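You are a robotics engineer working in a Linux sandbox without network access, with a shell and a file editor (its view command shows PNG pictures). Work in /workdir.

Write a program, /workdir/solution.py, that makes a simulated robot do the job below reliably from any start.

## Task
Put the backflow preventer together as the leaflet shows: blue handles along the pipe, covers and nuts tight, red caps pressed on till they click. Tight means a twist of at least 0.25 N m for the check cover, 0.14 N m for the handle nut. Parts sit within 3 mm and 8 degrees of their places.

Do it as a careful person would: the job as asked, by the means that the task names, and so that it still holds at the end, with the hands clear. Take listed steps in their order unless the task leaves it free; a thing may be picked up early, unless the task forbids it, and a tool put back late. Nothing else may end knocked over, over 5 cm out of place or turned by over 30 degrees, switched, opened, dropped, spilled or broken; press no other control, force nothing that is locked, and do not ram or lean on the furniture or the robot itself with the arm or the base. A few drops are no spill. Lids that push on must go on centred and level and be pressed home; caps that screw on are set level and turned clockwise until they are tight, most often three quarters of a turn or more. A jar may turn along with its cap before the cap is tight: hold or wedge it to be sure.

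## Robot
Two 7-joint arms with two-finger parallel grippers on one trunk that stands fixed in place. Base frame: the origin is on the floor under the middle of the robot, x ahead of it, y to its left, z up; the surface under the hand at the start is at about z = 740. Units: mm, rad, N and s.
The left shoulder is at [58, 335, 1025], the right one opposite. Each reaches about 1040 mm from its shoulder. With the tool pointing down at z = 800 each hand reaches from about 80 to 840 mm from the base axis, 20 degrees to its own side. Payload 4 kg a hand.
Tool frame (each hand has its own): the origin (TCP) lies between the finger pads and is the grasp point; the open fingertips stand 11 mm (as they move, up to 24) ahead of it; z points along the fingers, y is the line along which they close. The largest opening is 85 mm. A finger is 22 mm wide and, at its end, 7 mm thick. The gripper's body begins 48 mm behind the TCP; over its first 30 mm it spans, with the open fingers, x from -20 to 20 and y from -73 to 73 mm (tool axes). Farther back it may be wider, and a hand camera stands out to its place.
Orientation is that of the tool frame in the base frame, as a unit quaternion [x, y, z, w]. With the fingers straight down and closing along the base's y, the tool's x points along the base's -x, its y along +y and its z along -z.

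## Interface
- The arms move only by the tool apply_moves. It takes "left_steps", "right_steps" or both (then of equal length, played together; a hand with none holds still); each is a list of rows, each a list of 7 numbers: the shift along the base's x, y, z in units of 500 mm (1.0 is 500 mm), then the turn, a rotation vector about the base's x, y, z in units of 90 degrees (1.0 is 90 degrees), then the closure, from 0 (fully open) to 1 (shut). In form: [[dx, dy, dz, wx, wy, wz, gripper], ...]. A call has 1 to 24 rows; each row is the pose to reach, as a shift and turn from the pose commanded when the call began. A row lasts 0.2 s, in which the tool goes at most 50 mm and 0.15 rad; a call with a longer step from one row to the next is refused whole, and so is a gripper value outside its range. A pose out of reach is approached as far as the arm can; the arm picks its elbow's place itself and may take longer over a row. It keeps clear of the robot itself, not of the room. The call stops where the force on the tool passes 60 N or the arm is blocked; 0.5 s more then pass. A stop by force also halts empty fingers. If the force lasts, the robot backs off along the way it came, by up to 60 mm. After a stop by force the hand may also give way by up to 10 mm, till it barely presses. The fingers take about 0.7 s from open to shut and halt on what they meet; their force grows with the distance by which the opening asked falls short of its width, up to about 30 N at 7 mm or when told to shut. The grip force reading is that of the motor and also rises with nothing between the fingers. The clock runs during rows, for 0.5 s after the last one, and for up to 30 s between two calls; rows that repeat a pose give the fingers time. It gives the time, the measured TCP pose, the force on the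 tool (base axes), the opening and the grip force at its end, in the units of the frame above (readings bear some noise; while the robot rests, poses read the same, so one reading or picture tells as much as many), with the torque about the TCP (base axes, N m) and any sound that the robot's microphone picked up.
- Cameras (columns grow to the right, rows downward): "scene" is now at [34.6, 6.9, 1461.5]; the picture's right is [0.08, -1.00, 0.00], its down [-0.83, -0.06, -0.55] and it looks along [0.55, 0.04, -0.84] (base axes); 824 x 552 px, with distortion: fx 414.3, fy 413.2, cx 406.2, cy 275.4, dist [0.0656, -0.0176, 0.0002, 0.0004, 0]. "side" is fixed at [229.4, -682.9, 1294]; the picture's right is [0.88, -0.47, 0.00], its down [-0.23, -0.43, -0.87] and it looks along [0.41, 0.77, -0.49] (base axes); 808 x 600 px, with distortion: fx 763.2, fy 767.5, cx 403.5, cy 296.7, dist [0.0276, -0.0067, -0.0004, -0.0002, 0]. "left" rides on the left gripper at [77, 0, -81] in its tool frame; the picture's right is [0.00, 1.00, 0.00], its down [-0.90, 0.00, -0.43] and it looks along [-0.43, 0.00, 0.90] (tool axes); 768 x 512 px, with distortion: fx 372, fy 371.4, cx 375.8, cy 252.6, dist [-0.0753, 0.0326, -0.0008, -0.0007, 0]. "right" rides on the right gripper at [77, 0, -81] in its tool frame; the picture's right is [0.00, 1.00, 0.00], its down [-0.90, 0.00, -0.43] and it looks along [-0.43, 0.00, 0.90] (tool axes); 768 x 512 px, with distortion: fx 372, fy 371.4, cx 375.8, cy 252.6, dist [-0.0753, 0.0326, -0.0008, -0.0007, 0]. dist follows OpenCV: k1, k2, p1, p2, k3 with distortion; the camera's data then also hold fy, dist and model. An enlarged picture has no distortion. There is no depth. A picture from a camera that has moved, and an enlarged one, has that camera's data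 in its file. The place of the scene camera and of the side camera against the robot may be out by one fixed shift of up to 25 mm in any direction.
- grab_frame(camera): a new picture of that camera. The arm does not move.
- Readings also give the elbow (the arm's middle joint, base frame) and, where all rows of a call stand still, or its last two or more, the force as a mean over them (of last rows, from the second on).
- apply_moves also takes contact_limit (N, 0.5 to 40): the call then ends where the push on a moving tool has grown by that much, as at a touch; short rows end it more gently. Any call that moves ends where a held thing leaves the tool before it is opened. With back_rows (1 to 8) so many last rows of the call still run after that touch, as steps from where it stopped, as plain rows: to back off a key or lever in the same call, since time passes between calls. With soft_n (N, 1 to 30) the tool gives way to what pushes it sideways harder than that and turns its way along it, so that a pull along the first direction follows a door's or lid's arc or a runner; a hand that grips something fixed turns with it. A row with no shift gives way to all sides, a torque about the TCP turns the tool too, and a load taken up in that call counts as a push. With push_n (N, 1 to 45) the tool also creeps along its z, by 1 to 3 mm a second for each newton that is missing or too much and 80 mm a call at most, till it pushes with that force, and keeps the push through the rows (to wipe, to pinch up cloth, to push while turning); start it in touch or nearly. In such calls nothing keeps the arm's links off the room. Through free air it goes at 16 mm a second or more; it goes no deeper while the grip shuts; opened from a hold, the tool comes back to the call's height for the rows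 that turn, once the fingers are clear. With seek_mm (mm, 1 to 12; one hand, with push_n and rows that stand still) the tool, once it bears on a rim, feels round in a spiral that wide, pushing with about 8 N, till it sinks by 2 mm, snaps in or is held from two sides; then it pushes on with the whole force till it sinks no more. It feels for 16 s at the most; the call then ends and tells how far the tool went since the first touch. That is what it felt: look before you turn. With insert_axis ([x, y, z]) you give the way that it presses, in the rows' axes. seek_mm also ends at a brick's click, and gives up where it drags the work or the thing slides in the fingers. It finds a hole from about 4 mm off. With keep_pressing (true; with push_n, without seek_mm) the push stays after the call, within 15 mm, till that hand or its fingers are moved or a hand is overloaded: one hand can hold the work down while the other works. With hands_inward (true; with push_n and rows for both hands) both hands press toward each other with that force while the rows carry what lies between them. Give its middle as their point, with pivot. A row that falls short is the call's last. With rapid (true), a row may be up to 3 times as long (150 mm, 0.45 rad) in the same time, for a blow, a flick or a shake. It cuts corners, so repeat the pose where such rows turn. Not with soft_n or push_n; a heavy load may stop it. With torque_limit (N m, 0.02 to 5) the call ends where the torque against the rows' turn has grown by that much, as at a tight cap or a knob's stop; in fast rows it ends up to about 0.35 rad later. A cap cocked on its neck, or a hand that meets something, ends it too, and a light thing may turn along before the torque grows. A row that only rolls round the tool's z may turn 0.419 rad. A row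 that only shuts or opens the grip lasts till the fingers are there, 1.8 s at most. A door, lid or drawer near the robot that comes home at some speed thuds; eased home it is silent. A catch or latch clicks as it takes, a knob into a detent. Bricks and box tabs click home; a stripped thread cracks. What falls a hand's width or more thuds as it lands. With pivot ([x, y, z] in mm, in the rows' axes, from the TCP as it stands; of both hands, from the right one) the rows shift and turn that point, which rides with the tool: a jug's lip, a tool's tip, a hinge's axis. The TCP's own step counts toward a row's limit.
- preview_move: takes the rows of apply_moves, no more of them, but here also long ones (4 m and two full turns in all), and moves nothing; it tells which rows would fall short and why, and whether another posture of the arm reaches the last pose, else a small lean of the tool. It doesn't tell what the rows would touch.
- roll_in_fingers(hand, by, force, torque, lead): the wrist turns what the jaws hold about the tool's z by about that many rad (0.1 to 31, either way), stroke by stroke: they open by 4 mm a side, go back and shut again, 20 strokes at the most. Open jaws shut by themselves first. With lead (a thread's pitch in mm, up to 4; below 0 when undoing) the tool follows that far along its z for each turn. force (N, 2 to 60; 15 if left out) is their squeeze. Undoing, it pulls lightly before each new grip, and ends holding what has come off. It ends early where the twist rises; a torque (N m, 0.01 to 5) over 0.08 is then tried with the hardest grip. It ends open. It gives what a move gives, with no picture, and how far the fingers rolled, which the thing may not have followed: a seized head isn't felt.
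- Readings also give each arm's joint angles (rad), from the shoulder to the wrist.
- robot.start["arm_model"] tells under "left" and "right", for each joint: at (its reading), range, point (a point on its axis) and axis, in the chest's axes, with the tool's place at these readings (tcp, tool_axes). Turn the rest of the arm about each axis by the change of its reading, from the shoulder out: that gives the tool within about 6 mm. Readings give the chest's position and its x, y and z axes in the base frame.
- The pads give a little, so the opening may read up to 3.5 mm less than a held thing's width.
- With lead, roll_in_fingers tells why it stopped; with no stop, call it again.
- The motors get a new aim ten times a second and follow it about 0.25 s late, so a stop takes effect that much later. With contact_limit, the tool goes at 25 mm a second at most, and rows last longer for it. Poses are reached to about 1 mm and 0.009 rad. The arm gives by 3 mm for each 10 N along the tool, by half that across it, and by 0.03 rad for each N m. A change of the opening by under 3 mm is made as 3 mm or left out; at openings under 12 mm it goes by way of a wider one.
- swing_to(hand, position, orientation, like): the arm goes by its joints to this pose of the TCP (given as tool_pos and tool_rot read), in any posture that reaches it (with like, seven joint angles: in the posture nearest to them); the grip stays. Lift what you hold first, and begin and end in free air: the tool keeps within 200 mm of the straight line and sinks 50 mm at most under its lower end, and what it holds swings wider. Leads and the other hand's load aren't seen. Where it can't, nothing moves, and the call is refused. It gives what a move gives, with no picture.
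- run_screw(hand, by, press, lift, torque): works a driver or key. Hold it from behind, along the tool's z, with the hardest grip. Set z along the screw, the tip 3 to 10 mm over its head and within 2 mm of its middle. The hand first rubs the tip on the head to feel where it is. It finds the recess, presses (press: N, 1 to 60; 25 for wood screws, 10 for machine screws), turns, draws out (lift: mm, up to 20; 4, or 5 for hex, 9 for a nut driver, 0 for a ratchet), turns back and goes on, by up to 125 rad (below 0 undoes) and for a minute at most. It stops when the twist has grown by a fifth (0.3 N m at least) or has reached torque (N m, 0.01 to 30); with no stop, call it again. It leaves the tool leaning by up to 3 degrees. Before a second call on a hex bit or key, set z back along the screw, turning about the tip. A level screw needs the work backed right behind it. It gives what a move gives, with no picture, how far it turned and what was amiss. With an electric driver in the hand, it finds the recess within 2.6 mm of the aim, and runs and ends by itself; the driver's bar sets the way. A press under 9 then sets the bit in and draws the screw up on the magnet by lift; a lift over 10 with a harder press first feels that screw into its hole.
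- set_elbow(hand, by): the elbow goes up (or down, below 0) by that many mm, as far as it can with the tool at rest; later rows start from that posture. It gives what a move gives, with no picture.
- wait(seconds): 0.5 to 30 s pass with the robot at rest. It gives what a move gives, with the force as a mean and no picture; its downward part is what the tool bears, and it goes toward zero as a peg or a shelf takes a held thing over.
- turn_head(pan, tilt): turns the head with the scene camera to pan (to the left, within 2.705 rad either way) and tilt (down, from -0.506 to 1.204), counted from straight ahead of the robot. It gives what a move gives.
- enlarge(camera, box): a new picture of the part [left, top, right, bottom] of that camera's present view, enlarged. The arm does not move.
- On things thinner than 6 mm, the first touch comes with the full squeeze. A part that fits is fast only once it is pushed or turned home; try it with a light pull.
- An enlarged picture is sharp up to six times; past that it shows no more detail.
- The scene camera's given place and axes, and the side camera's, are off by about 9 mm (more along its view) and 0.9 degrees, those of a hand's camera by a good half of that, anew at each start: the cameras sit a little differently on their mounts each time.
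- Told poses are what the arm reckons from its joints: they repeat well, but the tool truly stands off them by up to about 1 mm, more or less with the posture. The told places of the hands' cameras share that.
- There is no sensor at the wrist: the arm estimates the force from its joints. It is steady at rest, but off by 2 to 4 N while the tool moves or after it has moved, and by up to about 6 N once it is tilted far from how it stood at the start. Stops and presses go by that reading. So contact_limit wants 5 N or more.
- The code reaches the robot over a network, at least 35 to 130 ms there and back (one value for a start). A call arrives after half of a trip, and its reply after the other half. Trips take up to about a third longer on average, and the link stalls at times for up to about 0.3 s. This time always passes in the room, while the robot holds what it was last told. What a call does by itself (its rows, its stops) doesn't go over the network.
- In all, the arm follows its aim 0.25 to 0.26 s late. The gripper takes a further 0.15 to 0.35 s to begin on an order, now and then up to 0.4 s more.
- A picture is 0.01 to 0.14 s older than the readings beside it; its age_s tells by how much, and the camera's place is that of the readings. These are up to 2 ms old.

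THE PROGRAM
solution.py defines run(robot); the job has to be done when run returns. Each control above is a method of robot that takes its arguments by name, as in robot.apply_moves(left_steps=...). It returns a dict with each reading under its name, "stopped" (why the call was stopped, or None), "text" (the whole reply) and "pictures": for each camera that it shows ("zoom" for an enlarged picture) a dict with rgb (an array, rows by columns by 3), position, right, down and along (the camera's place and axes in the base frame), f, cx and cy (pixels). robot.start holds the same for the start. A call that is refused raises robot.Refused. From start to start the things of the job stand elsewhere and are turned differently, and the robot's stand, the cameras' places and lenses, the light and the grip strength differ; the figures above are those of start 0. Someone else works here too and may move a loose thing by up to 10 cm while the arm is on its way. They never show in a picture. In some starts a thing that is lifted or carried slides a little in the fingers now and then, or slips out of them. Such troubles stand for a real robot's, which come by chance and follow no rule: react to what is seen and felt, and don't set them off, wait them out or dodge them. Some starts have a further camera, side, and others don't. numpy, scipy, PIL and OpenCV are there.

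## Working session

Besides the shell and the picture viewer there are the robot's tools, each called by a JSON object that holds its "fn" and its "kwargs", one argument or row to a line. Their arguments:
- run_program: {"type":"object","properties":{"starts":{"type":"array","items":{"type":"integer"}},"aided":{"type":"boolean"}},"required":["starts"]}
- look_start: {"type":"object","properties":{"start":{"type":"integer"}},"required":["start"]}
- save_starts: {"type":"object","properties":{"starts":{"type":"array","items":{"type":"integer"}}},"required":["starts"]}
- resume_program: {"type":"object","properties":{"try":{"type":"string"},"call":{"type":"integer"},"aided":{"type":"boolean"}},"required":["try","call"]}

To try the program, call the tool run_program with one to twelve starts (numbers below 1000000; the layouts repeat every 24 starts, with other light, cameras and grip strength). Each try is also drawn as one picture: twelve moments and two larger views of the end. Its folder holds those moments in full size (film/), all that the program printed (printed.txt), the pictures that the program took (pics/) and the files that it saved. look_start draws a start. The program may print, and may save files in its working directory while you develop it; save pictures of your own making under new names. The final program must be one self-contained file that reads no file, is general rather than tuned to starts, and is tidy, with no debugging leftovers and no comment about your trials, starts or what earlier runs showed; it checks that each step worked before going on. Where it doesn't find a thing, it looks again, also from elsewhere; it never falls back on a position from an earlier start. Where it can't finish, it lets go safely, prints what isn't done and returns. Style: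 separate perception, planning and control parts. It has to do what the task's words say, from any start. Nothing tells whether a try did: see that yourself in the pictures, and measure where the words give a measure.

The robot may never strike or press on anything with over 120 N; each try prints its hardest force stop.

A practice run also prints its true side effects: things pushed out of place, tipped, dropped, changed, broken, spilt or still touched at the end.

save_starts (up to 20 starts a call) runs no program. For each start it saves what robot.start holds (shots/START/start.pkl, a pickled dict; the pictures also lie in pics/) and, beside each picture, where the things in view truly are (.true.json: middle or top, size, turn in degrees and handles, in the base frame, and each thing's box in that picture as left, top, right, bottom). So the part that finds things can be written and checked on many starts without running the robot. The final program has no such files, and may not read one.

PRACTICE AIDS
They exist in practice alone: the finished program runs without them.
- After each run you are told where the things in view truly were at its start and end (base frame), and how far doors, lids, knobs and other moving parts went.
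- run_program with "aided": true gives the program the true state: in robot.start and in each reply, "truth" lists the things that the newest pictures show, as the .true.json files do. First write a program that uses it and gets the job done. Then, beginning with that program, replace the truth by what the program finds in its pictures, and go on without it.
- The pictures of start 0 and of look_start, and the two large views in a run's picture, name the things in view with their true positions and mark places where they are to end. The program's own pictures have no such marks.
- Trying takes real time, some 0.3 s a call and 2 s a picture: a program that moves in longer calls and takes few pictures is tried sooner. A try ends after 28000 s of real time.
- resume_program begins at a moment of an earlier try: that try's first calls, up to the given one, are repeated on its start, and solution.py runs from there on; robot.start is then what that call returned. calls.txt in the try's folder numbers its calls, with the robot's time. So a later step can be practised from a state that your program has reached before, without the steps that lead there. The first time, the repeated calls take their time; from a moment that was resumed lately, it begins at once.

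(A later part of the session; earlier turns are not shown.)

{"fn": "run_program", "kwargs": {
  "starts": [0,5,12,19],
  "aided": true
}}

```text
start 0: the program ran to its end; ended at 3 s after 1 calls; force stops 0; side effects: none; picture: runs/040_start0/film.png
truly, at the start (base frame, mm): backflow preventer middle [610.0, 91.0, 785.0], turned -29.0 degrees; check seat middle [568.0, 498.0, 764.0], turned 109.0 degrees; check poppet middle [516.0, 315.0, 763.0], turned 71.0 degrees; check spring middle [434.0, 358.0, 756.0], turned 89.0 degrees; cover gasket middle [665.0, 330.0, 761.0], turned -90.0 degrees; tee handle middle [669.0, 538.0, 752.0], turned -149.0 degrees; check seat middle [595.0, -150.0, 765.0], turned -90.0 degrees; check poppet middle [595.0, -220.0, 776.0], turned -90.0 degrees; check spring middle [478.0, -208.0, 756.0], turned -13.0 degrees; cover gasket middle [665.0, -150.0, 761.0], turned -90.0 degrees; tee handle middle [810.0, -99.0, 752.0], turned 104.0 degrees; check cover middle [665.0, 405.0, 768.0], turned -90.0 degrees; handle nut middle [730.0, 480.0, 760.0], turned -90.0 degrees; test cock cap middle [738.0, 320.0, 757.0], turned -106.0 degrees; check cover middle [665.0, -225.0, 769.0], turned -90.0 degrees; handle nut middle [730.0, -300.0, 761.0], turned -90.0 degrees
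truly, at the end (base frame, mm): backflow preventer middle [610.0, 91.0, 785.0], turned -29.0 degrees; check seat middle [568.0, 498.0, 764.0], turned 109.0 degrees; check poppet middle [516.0, 315.0, 763.0], turned 71.0 degrees; check spring middle [434.0, 358.0, 756.0], turned 89.0 degrees; cover gasket middle [665.0, 330.0, 761.0], turned -90.0 degrees; tee handle middle [669.0, 538.0, 752.0], turned -149.0 degrees; check seat middle [595.0, -150.0, 765.0], turned -90.0 degrees; check poppet middle [595.0, -220.0, 776.0], turned -90.0 degrees; check spring middle [478.0, -208.0, 756.0], turned -13.0 degrees; cover gasket middle [665.0, -150.0, 761.0], turned -90.0 degrees; tee handle middle [810.0, -99.0, 752.0], turned 104.0 degrees; check cover middle [665.0, 405.0, 768.0], turned -90.0 degrees; handle nut middle [730.0, 480.0, 760.0], turned -90.0 degrees; test cock cap middle [738.0, 320.0, 757.0], turned -106.0 degrees; check cover middle [665.0, -225.0, 769.0], turned -90.0 degrees; handle nut middle [730.0, -300.0, 761.0], turned -90.0 degrees
EXC

start 5: the program ran to its end; ended at 63 s after 41 calls; force stops 0; side effects: none; picture: runs/040_start5/film.png
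truly, at the start (base frame, mm): backflow preventer middle [693.0, 24.0, 785.0], turned -96.0 degrees; check seat middle [423.0, 238.0, 755.0], turned 136.0 degrees; check poppet middle [453.0, 406.0, 763.0], turned 83.0 degrees; check spring middle [515.0, 423.0, 765.0], turned -179.0 degrees; cover gasket middle [587.0, 313.0, 761.0], turned -90.0 degrees; tee handle middle [666.0, 307.0, 754.0], turned -127.0 degrees; check seat middle [545.0, -200.0, 765.0], turned -90.0 degrees; check poppet middle [545.0, -270.0, 776.0], turned -90.0 degrees; check spring middle [488.0, -383.0, 756.0], turned -83.0 degrees; cover gasket middle [615.0, -200.0, 761.0], turned -90.0 degrees; tee handle middle [715.0, -211.0, 755.0], turned 83.0 degrees; check cover middle [586.0, 388.0, 768.0], turned -90.0 degrees; handle nut middle [651.0, 463.0, 760.0], turned -90.0 degrees; test cock cap middle [681.0, 358.0, 757.0], turned -163.0 degrees; check cover middle [615.0, -275.0, 769.0], turned -90.0 degrees; handle nut middle [680.0, -350.0, 761.0], turned -90.0 degrees
truly, at the end (base frame, mm): backflow preventer middle [693.0, 24.0, 785.0], turned -96.0 degrees; check seat middle [423.0, 238.0, 755.0], turned 136.0 degrees; check poppet middle [453.0, 406.0, 763.0], turned 83.0 degrees; check spring middle [516.0, 424.0, 765.0], turned -178.0 degrees; cover gasket middle [550.0, 284.0, 751.0], turned -17.0 degrees; tee handle middle [667.0, 308.0, 754.0], turned -127.0 degrees; check seat middle [545.0, -200.0, 765.0], turned -90.0 degrees; check poppet middle [545.0, -270.0, 776.0], turned -90.0 degrees; check spring middle [488.0, -383.0, 756.0], turned -83.0 degrees; cover gasket middle [619.0, -206.0, 760.0], turned -91.0 degrees; tee handle middle [715.0, -210.0,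 755.0], turned 83.0 degrees; check cover middle [587.0, 389.0, 768.0], turned -89.0 degrees; handle nut middle [652.0, 464.0, 760.0], turned -89.0 degrees; test cock cap middle [682.0, 359.0, 757.0], turned -162.0 degrees; check cover middle [615.0, -275.0, 769.0], turned -90.0 degrees; handle nut middle [680.0, -349.0, 761.0], turned -90.0 degrees

start 12: the program ran to its end; ended at 3 s after 1 calls; force stops 0; side effects: none; picture: runs/040_start12/film.png
truly, at the start (base frame, mm): backflow preventer middle [598.0, 28.0, 785.0], turned 27.0 degrees; check seat middle [375.0, 339.0, 755.0], turned 54.0 degrees; check poppet middle [507.0, 214.0, 772.0], turned -61.0 degrees; check spring middle [488.0, 443.0, 756.0], turned -97.0 degrees; cover gasket middle [615.0, 230.0, 761.0], turned -90.0 degrees; tee handle middle [668.0, 443.0, 751.0], turned -128.0 degrees; check seat middle [532.0, -204.0, 764.0], turned -115.0 degrees; check poppet middle [541.0, -313.0, 776.0], turned -85.0 degrees; check spring middle [516.0, -398.0, 765.0], turned -37.0 degrees; cover gasket middle [604.0, -236.0, 761.0], turned -85.0 degrees; tee handle middle [707.0, -321.0, 754.0], turned 166.0 degrees; check cover middle [615.0, 305.0, 768.0], turned -90.0 degrees; handle nut middle [680.0, 380.0, 760.0], turned -90.0 degrees; test cock cap middle [675.0, 205.0, 757.0], turned 139.0 degrees; check cover middle [601.0, -310.0, 768.0], turned -99.0 degrees; handle nut middle [683.0, -379.0, 760.0], turned -85.0 degrees
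truly, at the end (base frame, mm): backflow preventer middle [598.0, 28.0, 785.0], turned 27.0 degrees; check seat middle [375.0, 339.0, 755.0], turned 54.0 degrees; check poppet middle [507.0, 214.0, 772.0], turned -61.0 degrees; check spring middle [488.0, 443.0, 756.0], turned -97.0 degrees; cover gasket middle [615.0, 230.0, 761.0], turned -90.0 degrees; tee handle middle [668.0, 443.0, 751.0], turned -128.0 degrees; check seat middle [532.0, -204.0, 764.0], turned -115.0 degrees; check poppet middle [541.0, -313.0, 776.0], turned -85.0 degrees; check spring middle [516.0, -398.0, 765.0], turned -37.0 degrees; cover gasket middle [604.0, -236.0, 761.0], turned -85.0 degrees; tee handle middle [707.0, -321.0, 754.0], turned 166.0 degrees; check cover middle [615.0, 305.0, 768.0], turned -90.0 degrees; handle nut middle [680.0, 380.0, 760.0], turned -90.0 degrees; test cock cap middle [675.0, 205.0, 757.0], turned 139.0 degrees; check cover middle [601.0, -310.0, 768.0], turned -99.0 degrees; handle nut middle [683.0, -379.0, 760.0], turned -85.0 degrees
EXC

start 19: the program ran to its end; ended at 45 s after 24 calls; force stops 0; side effects: none; picture: runs/040_start19/film.png
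truly, at the start (base frame, mm): backflow preventer middle [591.0, 38.0, 785.0], turned -71.0 degrees; check seat middle [423.0, 235.0, 755.0], turned -10.0 degrees; check poppet middle [570.0, 429.0, 772.0], turned 8.0 degrees; check spring middle [487.0, 437.0, 756.0], turned -115.0 degrees; cover gasket middle [615.0, 280.0, 761.0], turned -90.0 degrees; tee handle middle [615.0, 430.0, 754.0], turned -90.0 degrees; check seat middle [545.0, -200.0, 765.0], turned -90.0 degrees; check poppet middle [545.0, -270.0, 776.0], turned -90.0 degrees; check spring middle [516.0, -379.0, 766.0], turned -53.0 degrees; cover gasket middle [615.0, -200.0, 761.0], turned -90.0 degrees; tee handle middle [753.0, -288.0, 755.0], turned -47.0 degrees; check cover middle [615.0, 355.0, 768.0], turned -90.0 degrees; handle nut middle [680.0, 430.0, 760.0], turned -90.0 degrees; test cock cap middle [673.0, 228.0, 749.0], turned -175.0 degrees; check cover middle [615.0, -275.0, 769.0], turned -90.0 degrees; handle nut middle [680.0, -350.0, 761.0], turned -90.0 degrees
truly, at the end (base frame, mm): backflow preventer middle [591.0, 38.0, 785.0], turned -71.0 degrees; check seat middle [423.0, 235.0, 755.0], turned -10.0 degrees; check poppet middle [573.0, 426.0, 772.0], turned 11.0 degrees; check spring middle [487.0, 437.0, 756.0], turned -115.0 degrees; cover gasket middle [645.0, 288.0, 759.0], turned -71.0 degrees; tee handle middle [619.0, 427.0, 754.0], turned -89.0 degrees; check seat middle [546.0, -199.0, 765.0], turned -90.0 degrees; check poppet middle [545.0, -270.0, 776.0], turned -90.0 degrees; check spring middle [516.0, -379.0, 766.0], turned -53.0 degrees; cover gasket middle [618.0, -202.0, 761.0], turned -89.0 degrees; tee handle middle [753.0, -288.0, 755.0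], turned -47.0 degrees; check cover middle [623.0, 359.0, 768.0], turned -89.0 degrees; handle nut middle [684.0, 429.0, 760.0], turned -87.0 degrees; test cock cap middle [673.0, 228.0, 749.0], turned -175.0 degrees; check cover middle [616.0, -275.0, 769.0], turned -90.0 degrees; handle nut middle [680.0, -350.0, 761.0], turned -90.0 degrees
```

```bash
cd /workdir && grep TRIAL runs/040_start{5,19}/say.txt; cat runs/040_start0/say.txt | tail -5; cat tr1.py; wc -l src/*.py
```

```text
runs/040_start5/say.txt:TRIAL (35, 755, 1) (45.1, 23.3) (35.3, 0.7, -1.2, 'stopped in row 10 (left hand): the held ') [0. 0. 3.] 0  -> [0. 0. 0.] 0
runs/040_start5/say.txt:TRIAL (41, 755, 3) (45.1, 10.8) (40.2, 0.1, -0.7, 'stopped in row 5 (left hand): the held t') [-14. -13.  20.] 90 carried [ -37.  -29. -100.] tilt 180 None LOST
runs/040_start5/say.txt:TRIAL (41, 755, 3) (45.1, 10.4) (40.9, 0.1, 0.8, 'stopped in row 4 (right hand): the held ') [0. 0. 0.] 0  -> [0. 0. 0.] 0
runs/040_start5/say.txt:TRIAL (35, 755, 3) (45.1, 25.5) (35.3, 0.9, 0.2, 'stopped in row 4 (right hand): the held ') [0. 0. 5.] 5 carried [  4.  -6. -91.] tilt 22 None LOST
runs/040_start19/say.txt:TRIAL (35, 752, 1) (45.1, 29.5) (40.0, 19.2, -6.0, None) [-4. -7. 28.] 55 carried [ 30.   8. -92.] tilt 160 stopped in row 3 (left hand): the held t LOST
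runs/040_start19/say.txt:TRIAL (38, 752, 1) (45.1, 20.4) (37.1, 0.0, 0.7, 'stopped in row 12 (right hand): the held') [1. 0. 2.] 1  -> [ 3. -2.  0.] 5
                            ~~~~~~^^^^^^^^^^^^^^^^^^^^^^^^^^^^^^^^^^^^^^^^^^^^^^^^^^^^^^^^^^
  File "solution.py", line 1683, in move
    raise setback_for(why)
<run_path>.Unreachable: a pose was out of reach

def trial(robot):
    link=Link(robot); hands=[Hand(link,s) for s in ('left','right')]; th=robot.start['truth']
    rng=np.random.default_rng(int(robot.start['left_tool_pos'][0]*10))
    rings=sorted([t for t in th if t['name'].endswith('gasket')],key=lambda t:-t['centre'][1])
    for H,t in zip(hands,rings):
        O=hands[H is hands[0]]; O.move(shifted(O.aim,(1000-O.aim[2,3])*UP),parking_pose(O.side))
        c0=np.array(t['centre'],float); others=np.array([o['centre'] for o in th if o is not t],float)[:,:2]
        def room(a): return min(np.linalg.norm(others-(c0+s*38*level(a+np.pi/2))[:2],axis=1).min() for s in (1,-1))
        m=H.reach.azimuth(c0)+np.pi; yaw=max(m+np.radians(np.arange(-90,91,10)),key=room); R=tool_rot(yaw)
        def where():
            r=link.call('enlarge',camera=H.side,box=[226,190,526,390]); keep(H,r['pictures']['zoom'],[1])
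            t=min([t for t in r['truth'] if t['name'].endswith('gasket')],key=lambda t:length(np.array(t['centre'])-H.pose[:3,3]),default=None)
            return (np.array(t['centre'],float),t['tilt']) if t else (np.zeros(3),99)
        c=c0; H.asked=56
        H.move(shifted(H.aim,(1000-H.aim[2,3])*UP),pose([*c[:2],900],R))
        for a in rng.permutation([41,38,35,31,38,35]):
            tips=rng.choice([752,755]); v=rng.choice([1,3]); TAG[0]=str((int(a),int(tips),int(v)))
            g=pose([*c[:2],tips+fingertip(45)],R); H.grip(56); H.move(shifted(g,25*UP)); H.adjust(g)
            H.grip(a); f0=(H.opening,float(H.reading('finger_force')))
            why=H.play([shifted(H.aim,min(v*j,12)*UP) for j in range(1,int(12/v)+3)]); f1=(H.opening,float(H.reading('finger_force')),float(H.reading('wrist_force')[2]),why and why[:40])
            c1,t1=where(); out=''
            if c1[2]>c0[2]+3:
                up=shifted(g,90*UP); why=H.play(H.line(up,pose(up[:3,3]-(150,0,0),tool_rot(yaw+0.8*np.sign(m-yaw))),up)+[up]*2); c2,t2=where()
                out='carried %s tilt %s %s'%(c2-c-90*UP,t2,why and why[:40])
                if c2[2]<800: say('TRIAL',TAG[0],f0,f1,c1-c,t1,out,'LOST'); break
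                H.move(shifted(g,(c0[2]+4-(c2[2]-90)+10)*UP)); H.move(shifted(H.aim,-10*UP),step=3)
                H.grip(45.5); H.grip(56)
            H.grip(56); H.move(shifted(g,25*UP)); c3,t3=where()
            say('TRIAL',TAG[0],f0,f1,c1-c,t1,out,'->',c3-c0,t3)
            if t3>3 or abs(c3[2]-c0[2])>1.5: break
            c=c3
        H.move(shifted(H.aim,(900-H.aim[2,3])*UP))
    28 src/00_dev.py
   200 src/10_geometry.py
   162 src/20_parts.py
   235 src/30_vision.py
   323 src/32_find.py
   141 src/34_measure.py
   104 src/40_arm.py
   356 src/42_plan.py
   180 src/60_hand.py
   163 src/62_look.py
   265 src/64_handle.py
   166 src/66_job.py
  2323 total
```

```bash
cd /workdir && cat src/00_dev.py src/10_geometry.py src/20_parts.py
```

```text
import time, pickle, json, sys
LOG=[]; TAG=['']
def say(*a): print(*a,file=open('say.txt','a'))
def note(**k): LOG[-1].setdefault('fits',[]).append(k)
import numpy as np
np.set_printoptions(precision=2, suppress=True, linewidth=200)
def trace(link,control,arguments,reply):
    link.n=getattr(link,'n',0)+1
    r=link.readings
    if control in ('grab_frame','enlarge'): return
    hs=[h for h in ('left','right') if h+'_steps' in arguments or arguments.get('hand')==h]
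    extra=[l[:330].replace('the force on the tool changed by as much as was asked; the commanded pose now lies on the row\'s line, as far along as the tool got','TOUCH') for l in reply['text'].split('\n') if not l.startswith(('left_','right_','chest','head pan','time')) and 'joints allow' not in l]
    opt=' '.join('%s=%s'%(k[:7],len(v) if k.endswith('steps') else (np.round(v,2).tolist() if not isinstance(v,(str,bool)) else v)) for k,v in arguments.items())
    say('  .%d'%link.n,r['time'],control[:5].replace('apply',''),opt,*['%s F%s T%s o%s/%s e%d q%s'%(r[h+'_tool_pos'],r[h+'_wrist_force'],r[h+'_torque'][2],r[h+'_opening'],r[h+'_finger_force'],r[h+'_elbow'][2],[round(r[h+'_joint angles'][k],1) for k in (2,4,5,6)]) for h in hs or (['left','right'] if control=='wait' else [])],*extra)
def keep(hand,pic,box):
    pic={k:v for k,v in pic.items() if k!='truth'}; pic['rgb']=cv2.imencode('.jpg',np.asarray(pic['rgb'])[...,::-1],[1,97,cv2.IMWRITE_JPEG_SAMPLING_FACTOR,cv2.IMWRITE_JPEG_SAMPLING_FACTOR_444])[1]
    h=hand.side
    LOG.append(dict(n=hand.link.n,tag=TAG[0],cam=h,box=box,pic=pic,mount=hand.mount,tint=hand.tint,state={k:v for k,v in hand.link.readings.items() if k.startswith(h)}))
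def save():
    for k in range(0,len(LOG),60): pickle.dump(LOG[k:k+60],open('log%02d.pkl'%(k//60),'wb'))
def load_log(f):
    import glob
    return [l for p in sorted(glob.glob(f'/workdir/runs/{f}/log*.pkl')) for l in pickle.load(open(p,'rb'))]
SKIP=(); GO_ON=True; T0=time.time()
def report(part,body,place):
    l=inverse(body)@part.pose
    say('  at place',part.kind.name,l[:3,3]-[*place,part.kind.home],'tilt %.1f yaw %.0f match %.2f'%(np.degrees(angle_between(l[:3,2],UP)),np.degrees(heading(l[:3,0])),part.match),'HOME' if sits_home(part,body,place) else 'no')
    note(what='place',kind=part.kind.name,pose=part.pose)
import contextlib
import itertools
import re
from dataclasses import dataclass
from functools import cached_property, lru_cache

import cv2
import numpy as np
from scipy import ndimage
from scipy.spatial.transform import Rotation

# ======================================================================================
# Geometry. Lengths are in mm, angles in rad; a pose is a 4 x 4 matrix.
# ======================================================================================

X, Y, UP = np.eye(3)


def unit(v):
    return v / np.maximum(np.linalg.norm(v, axis=-1, keepdims=True), 1e-12)


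def length(v):
    return float(np.linalg.norm(v))


def turn(rotvec):
    return cv2.Rodrigues(np.asarray(rotvec, float))[0]


def rotvec_of(rot):
    return Rotation.from_matrix(rot).as_rotvec()


def angle_between(a, b):
    return float(np.arctan2(length(np.cross(a, b)), np.dot(a, b)))


def swing(a, b):
    """The shortest rotation that takes direction a to direction b."""
    axis = np.cross(a, b)
    if length(axis) < 1e-9:
        axis = np.cross(a, X if abs(a[0]) < 0.9 else Y)
    return turn(unit(axis) * angle_between(a, b))


def wrap(angle, period=2 * np.pi):
    return (angle + period / 2) % period - period / 2


def heading(v):
    return float(np.arctan2(v[1], v[0]))


def level(angle):
    """The horizontal direction with this heading."""
    return np.array([np.cos(angle), np.sin(angle), 0.0])


def pose(position=(0, 0, 0), rot=np.eye(3)):
    matrix = np.eye(4)
    matrix[:3, :3], matrix[:3, 3] = rot, position
    return matrix


def inverse(p):
    return pose(-p[:3, :3].T @ p[:3, 3], p[:3, :3].T)


def apply(p, points):
    return np.asarray(points, float) @ p[:3, :3].T + p[:3, 3]


def shifted(p, by):
    return pose(p[:3, 3] + by, p[:3, :3])


def nudged(p, step):
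    """The pose shifted by step[:3] and turned about its own origin by step[3:], in outer axes."""
    return pose(p[:3, 3] + step[:3], turn(step[3:]) @ p[:3, :3])


def apart(a, b):
    """A distance between two poses, in which a turn by 0.1 rad counts as 14 mm."""
    return length((a - b) * (100, 100, 100, 1))


def rise(value, start, end):
    """Goes from 0 at start to 1 at end, in either direction."""
    return np.clip((value - start) / (end - start), 0, 1)


def sphere(step):
    """Directions about this angle apart, in rings from straight up to straight down."""
    return np.array([np.sin(tilt) * level(around) + np.cos(tilt) * UP
                     for tilt in np.linspace(0, np.pi, round(np.pi / step) + 1)
                     for around in np.linspace(0, 2 * np.pi, max(round(2 * np.pi * np.sin(tilt) / step), 1), False)])


class Shape:
    """A solid made of convex four-sided faces, which can tell the edges that a camera sees of it."""

    def __init__(self, vertices, faces):
        self.vertices, self.faces = np.asarray(vertices, float), np.asarray(faces)
        corner = self.vertices[self.faces]
        self.areas = np.cross(corner[:, 2] - corner[:, 0], corner[:, 3] - corner[:, 1]) / 2
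        self.normals = unit(self.areas)
        ends = np.sort(np.stack([self.faces, np.roll(self.faces, -1, 1)], -1).reshape(-1, 2), 1)
        order = np.lexsort(ends.T)
        paired = np.flatnonzero((ends[order[1:]] == ends[order[:-1]]).all(1))
        self.edges = ends[order[paired]]
        self.sides = np.stack([order[paired], order[paired + 1]], 1) // 4
        self.crease = (self.normals[self.sides[:, 0]] * self.normals[self.sides[:, 1]]).sum(1) < 0.88

    def __add__(self, other):
        return Shape(np.vstack([self.vertices, other.vertices]),
                     np.vstack([self.faces, other.faces + len(self.vertices)]))

    def at(self, position=(0, 0, 0), rot=np.eye(3)):
        return Shape(self.vertices @ rot.T + position, self.faces)

    def facing(self, eye):
        return ((eye - self.vertices[self.faces[:, 0]]) * self.normals).sum(1) > 0

    def hides(self, eye, points):
        """Which of the points lie behind the shape, seen from the eye."""
        front = self.facing(eye)
        corner = self.vertices[self.faces[front]] - eye
        normals, rays = self.normals[front], (points - eye).T.astype(np.float32)
        hidden = normals.astype(np.float32) @ rays < (normals * corner[:, 0]).sum(1)[:, None] - 0.05
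        for k in range(4):
            hidden &= np.cross(corner[:, k], corner[:, (k + 1) % 4]).astype(np.float32) @ rays <= 0
        return hidden.any(0)

    def outline(self, eye, spacing):
        """Points along the creases and contours in sight, spaced by an angle of view.

        Gives each point's edge and its share of the way along that edge."""
        front = self.facing(eye)[self.sides]
        shown = np.flatnonzero((front[:, 0] != front[:, 1]) | (self.crease & front.any(1)))
        ends = unit(self.vertices[self.edges[shown]] - eye)
        span = np.linalg.norm(ends[:, 1] - ends[:, 0], axis=1)
        total = np.cumsum(span)
        along = np.arange(spacing / 2, total[-1], spacing)
        index = np.searchsorted(total, along)
        edge, share = shown[index], 1 - (total[index] - along) / span[index]
        seen = ~self.hides(eye, self.on_edges(edge, share)[0])
        return edge[seen], share[seen]

    def on_edges(self, edge, share):
        a, b = self.vertices[self.edges[edge, 0]], self.vertices[self.edges[edge, 1]]
        return a + (b - a) * share[:, None], unit(b - a)

    def surface(self, eye, count):
        """So many points spread over the surface in sight."""
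        corner, chance = self.vertices[self.faces], np.random.default_rng(0)
        seen = np.maximum((self.areas * unit(eye - corner[:, 0])).sum(1), 0)
        points = (corner[chance.choice(len(seen), 3 * count, p=seen / seen.sum())]
                  * chance.dirichlet(np.ones(4), 3 * count)[..., None]).sum(1)
        return np.resize(points[~self.hides(eye, points)], (count, 3))


def skin(rings):
    """The solid bounded by a closed series of rings of points. A ring of like points is a pole."""
    rings = np.asarray(rings, float)
    ring = np.arange(rings.size // 3).reshape(rings.shape[:2])
    pole = np.ptp(rings, axis=1).max(1) < 1e-9
    ring[pole] = ring[pole, :1]
    upper = np.roll(ring, -1, 0)
    faces = np.stack([ring, np.roll(ring, -1, 1), np.roll(upper, -1, 1), upper], -1)
    return Shape(rings.reshape(-1, 3), faces[~(pole & np.roll(pole, -1))].reshape(-1, 4))


def circle(radius, height, sides, phase=0.0):
    return [radius * level(phase + 2 * np.pi * k / sides) + height * UP for k in range(sides)]


def lathe(profile, sides=24, phase=0.0):
    """The solid swept by a closed (radius, height) profile that runs outward at the bottom."""
    return skin([circle(radius, height, sides, phase) for radius, height in profile])


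def rod(radius, bottom, top, sides=24, phase=0.0, chamfer=0.0):
    crown = [(radius, top - chamfer), (radius - chamfer, top)] if chamfer else [(radius, top)]
    return lathe([(0, bottom), (radius, bottom), *crown, (0, top)], sides, phase)


def hexagon(flats, bottom, top, phase=0.0):
    return rod(flats / np.sqrt(3), bottom, top, 6, phase)


def block(low, high):
    return Shape(list(itertools.product(*zip(low, high))),
                 [(0, 1, 3, 2), (4, 6, 7, 5), (0, 4, 5, 1), (2, 3, 7, 6), (0, 2, 6, 4), (1, 5, 7, 3)])


def slab(corners, half):
    """The solid between x = -half and x = half over four (y, z) corners, given counterclockwise."""
    a, b, c, d = corners
    return Shape([(x, *corner) for x in (-half, half) for corner in (a, d, b, c)], block(-UP, UP).faces)


# ======================================================================================
# The things of the job. A part's frame has its origin under its middle and z along its axis.
# The body's frame has its origin under the plate, x along the pipe and the cocks toward -y.
# ======================================================================================

TABLE, BOARD, CLOTH, TALL = 740.0, 749.0, 800.0, 960.0
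CHAMBERS, STEMS = [(-42, 0), (42, 0)], [(-128, 0), (128, 0)]
COCKS = [(-86, -40), (0, -40), (86, -40)]


def pipework_shape():
    shape = rod(16, -110, 110).at((0, 0, 42), turn(Y * np.pi / 2))
    for x, y in CHAMBERS:
        shape += lathe([(0, 21), (16, 21.5), (19.5, 24), (22, 28), (23, 33), (23, 83.1), (19.55, 83.1),
                        (18.35, 81.9), (18.35, 61.1), (0, 61.1)], 40).at((x, y, 0))
    for x, y in STEMS:
        shape += (rod(9.9, 45, 67.8) + rod(5.55, 67, 77.5, 4, np.pi / 4) + rod(4, 77, 89, 16, chamfer=1)).at((x, y, 0))
        valve = hexagon(33, 100.3, 112.7, np.pi / 6) + hexagon(33, 143.3, 155.7, np.pi / 6) + rod(18.55, 82, 94)
        valve += lathe([(0, 112), (16.2, 112), (18, 118), (19, 124), (19, 132), (18, 138), (16.2, 144), (0, 144)])
        shape += valve.at((0, 0, 42), turn(Y * np.sign(x) * np.pi / 2))
    for x, y in COCKS:
        shape += (hexagon(14.8, 35.3, 56, np.pi / 6) + rod(4.8, 55, 66, 16, chamfer=1)).at((x, y, 0))
        shape += rod(5.9, 5, 38, 12).at((x, 0, 42.1), turn(X * np.pi / 2))
    return shape


def handle_shape():
    def ring(quarter, z):
        half = quarter + [(-x, y) for x, y in quarter[::-1]]
        return [(side * x, side * y, z) for side in (1, -1) for x, y in half]
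    rim = [(28.6, 3.7), (28.1, 5.6), (26.6, 7.0), (24.6, 7.6), (9.8, 8.8)]
    hole = [(4.35, 1), (4.35, 2), (4.35, 3), (4.35, 4.35), (2, 4.35)]
    return skin([ring(hole, 0), ring(rim, 0), ring(rim, 11), ring(hole, 11)])


def nut_shape():
    def ring(z):
        return [6.55 / np.cos(wrap(a, np.pi / 3)) * level(a) + z * UP for a in np.arange(24) * np.pi / 12]
    return skin([circle(4.3, 0, 24), ring(0), ring(6.4), circle(4.3, 6.4, 24)])


def wire_points(turns):
    """Points on the spring's wire, about the spring's middle, so many turns from the wire's middle."""
    heights = np.interp(turns, (-4, -3.08, 3.08, 4), (-16, -15.25, 15.25, 16))
    return np.stack([6.8 * np.cos(2 * np.pi * turns), 6.8 * np.sin(2 * np.pi * turns), heights], -1)


FITTINGS = pipework_shape() + block((-55, -56.9, 9), (55, -42.8, 10.2))
BODY = FITTINGS + block((-159.7, -59.4, 0), (159.7, 59.4, 10))


@dataclass(frozen=True)
class Hold:
    """A way to take a part between the pads, across its axis."""
    width: float
    heights: tuple                  # points of the axis to go for, the best first
    lines: tuple = tuple(range(0, 360, 15))     # headings of the closing line, in degrees
    floor: float = -np.inf          # the pads must stay above this height
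    squeeze: float = 8.0            # by how much less than the width the fingers are asked to open
    pitch: float = np.radians(75)   # the part can be fitted with the tool this far off its axis; never if negative


@dataclass(eq=False)
class Kind:
    """A kind of part. Heights are those of its underside in the body's frame."""
    name: str
    shape: Shape
    places: list
    entry: float                    # where it begins to engage
    rest: float                     # where it comes to by a light push
    home: float                     # where it sits at the end
    snag: float                     # stopped this far above its rest, it has not gone in
    slack: float                    # it may be let go this far above its rest
    holds: list
    spin: float = 0.0               # the turn about its axis after which it looks the same; 0 if round
    two_way: bool = False           # the same either way up
    tight: float = 0.0              # the twist in N m that it must be screwed down with
    lead: float = 0.0               # its thread's pitch

    @cached_property
    def middle(self):
        return self.shape.vertices[:, 2].max() / 2 * UP

    @cached_property
    def radius(self):
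        return np.linalg.norm(self.shape.vertices - self.middle, axis=1).max()

    @cached_property
    def safe_tilt(self):
        """A tilt from which the part, let go on the table, falls back onto its underside."""
        underside = self.shape.vertices[self.shape.vertices[:, 2] < 0.01]
        return 0.6 * np.arctan2(underside[:, :2].max(0).min(), self.middle[2])


FLATS, CORNERS = tuple(range(0, 360, 60)), tuple(range(30, 360, 60))
CAP = Kind("cap", lathe([(0, 11), (5.1, 11), (5.1, 1), (6.1, 0), (8.4, 0), (8.4, 14.8), (7.1, 16), (0, 16)]),
           COCKS, entry=66, rest=56.9, home=55.6, snag=4, slack=3, holds=[Hold(16.8, (11, 8, 14))])
SEAT = Kind("seat", lathe([(8.9, 0), (16.6, 0), (18, 1.4), (18, 30.9), (15.9, 30.9), (14.9, 29.9), (14.9, 4.9),
                           (9.9, 4.9), (8.9, 3.9)], 36),
            CHAMBERS, entry=83.1, rest=61.1, home=61.1, snag=5, slack=9, holds=[Hold(36, (27, 16), pitch=0.7)])
POPPET = Kind("poppet", lathe([(0, 0), (7, 0), (8.4, 1.5), (8.4, 5.3), (13.4, 5.3), (14.4, 6.3), (14.4, 10.1),
                               (4.5, 12), (4.5, 45.4), (3.3, 46.6), (0, 46.6)], 32),
              CHAMBERS, entry=92, rest=61.5, home=61.5, snag=7, slack=7,
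              holds=[Hold(9, (39, 31), floor=15, pitch=1.6), Hold(28.8, (8,), pitch=-1)])
SPRING = Kind("spring", lathe([(6, 0), (7.7, 0), (7.7, 33), (6, 33)]), CHAMBERS, entry=108, rest=72.5, home=72.5,
              snag=6, slack=12, two_way=True, holds=[Hold(15.5, (28, 22), squeeze=3.5)])
GASKET = Kind("gasket", lathe([(18.3, 0), (22.6, 0), (22.6, 3.9), (18.3, 3.9)], 36), CHAMBERS, entry=108, rest=90,
              home=83.1, snag=5, slack=20, two_way=True, holds=[Hold(45.2, (3.1,), squeeze=27, pitch=-1)])
COVER = Kind("cover", lathe([(0, 18), (23.4, 18), (23.4, 0), (27, 0), (27, 17), (20.2, 21.5), (13, 25), (0, 25)], 36)
             + hexagon(31.4, 21, 38.4, np.pi / 6),
             CHAMBERS, entry=104, rest=79.3, home=75, snag=3.3, slack=0, spin=np.pi / 3, tight=0.25, lead=1.5,
             holds=[Hold(31.4, (34,), FLATS, floor=26, pitch=0.09), Hold(54, (9,), pitch=-1)])
HANDLE = Kind("handle", handle_shape(), STEMS, entry=89, rest=67.8, home=67.8, snag=5, slack=2, spin=np.pi,
              two_way=True, holds=[Hold(17.6, (7,), (90, 270), pitch=0.6), Hold(57.2, (5.5,), (0, 180), pitch=-1)])
NUT = Kind("nut", nut_shape(), STEMS, entry=89, rest=86.3, home=78.8, snag=2.2, slack=0, spin=np.pi / 3, two_way=True,
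           tight=0.14, lead=1.25, holds=[Hold(13.1, (3.2,), FLATS, floor=1, pitch=0.09),
                                         Hold(13.1, (3.2,), FLATS, pitch=-1), Hold(15, (3.2,), CORNERS, pitch=-1)])
WALL_PINCH = Hold(8.8, (), squeeze=6.8)
LEAFLET = [CAP, SEAT, POPPET, SPRING, GASKET, COVER, HANDLE, NUT]


@dataclass(eq=False)
class Part:
    kind: Kind
    pose: np.ndarray
    match: float = 1.0

    @property
    def middle(self):
        return apply(self.pose, self.kind.middle)

    @property
    def tilt(self):
        return angle_between(self.pose[:3, 2], UP)

    @property
    def foot(self):
        return apply(self.pose, self.kind.shape.vertices)[:, 2].min()

    @property
    def solid(self):
        return self.kind.shape, self.pose

    def flipped(self):
        """The same solid, for a part that is the same either way up."""
        return Part(self.kind, self.pose @ pose(2 * self.kind.middle, turn(np.pi * X)), self.match)


def fingertip(opening):
    """How far the fingertips stand ahead of the TCP."""
    return float(np.interp(opening, (0, 17, 29, 42, 59, 72, 85), (24.1, 24.3, 23.7, 22.1, 19.1, 15.5, 11.0)))


def fingers_shape(opening):
    """Both fingers with their links in the tool's frame, a little larger than they are."""
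    gap, tip = opening / 2, fingertip(opening)
    finger = block((-11.5, gap - 0.4, tip - 38), (11.5, gap + 8, tip + 0.5))
    finger += slab([(gap + 1, tip - 48), (gap + 17, tip - 48), (gap + 14, tip - 1), (gap + 1, tip - 1)], 9)
    finger += slab([(max(gap - 9, 0), -64), (78, -64), (gap + 38, tip - 48), (gap + 1, tip - 41)], 17)
    return finger + finger.at(rot=turn(np.pi * UP))
```

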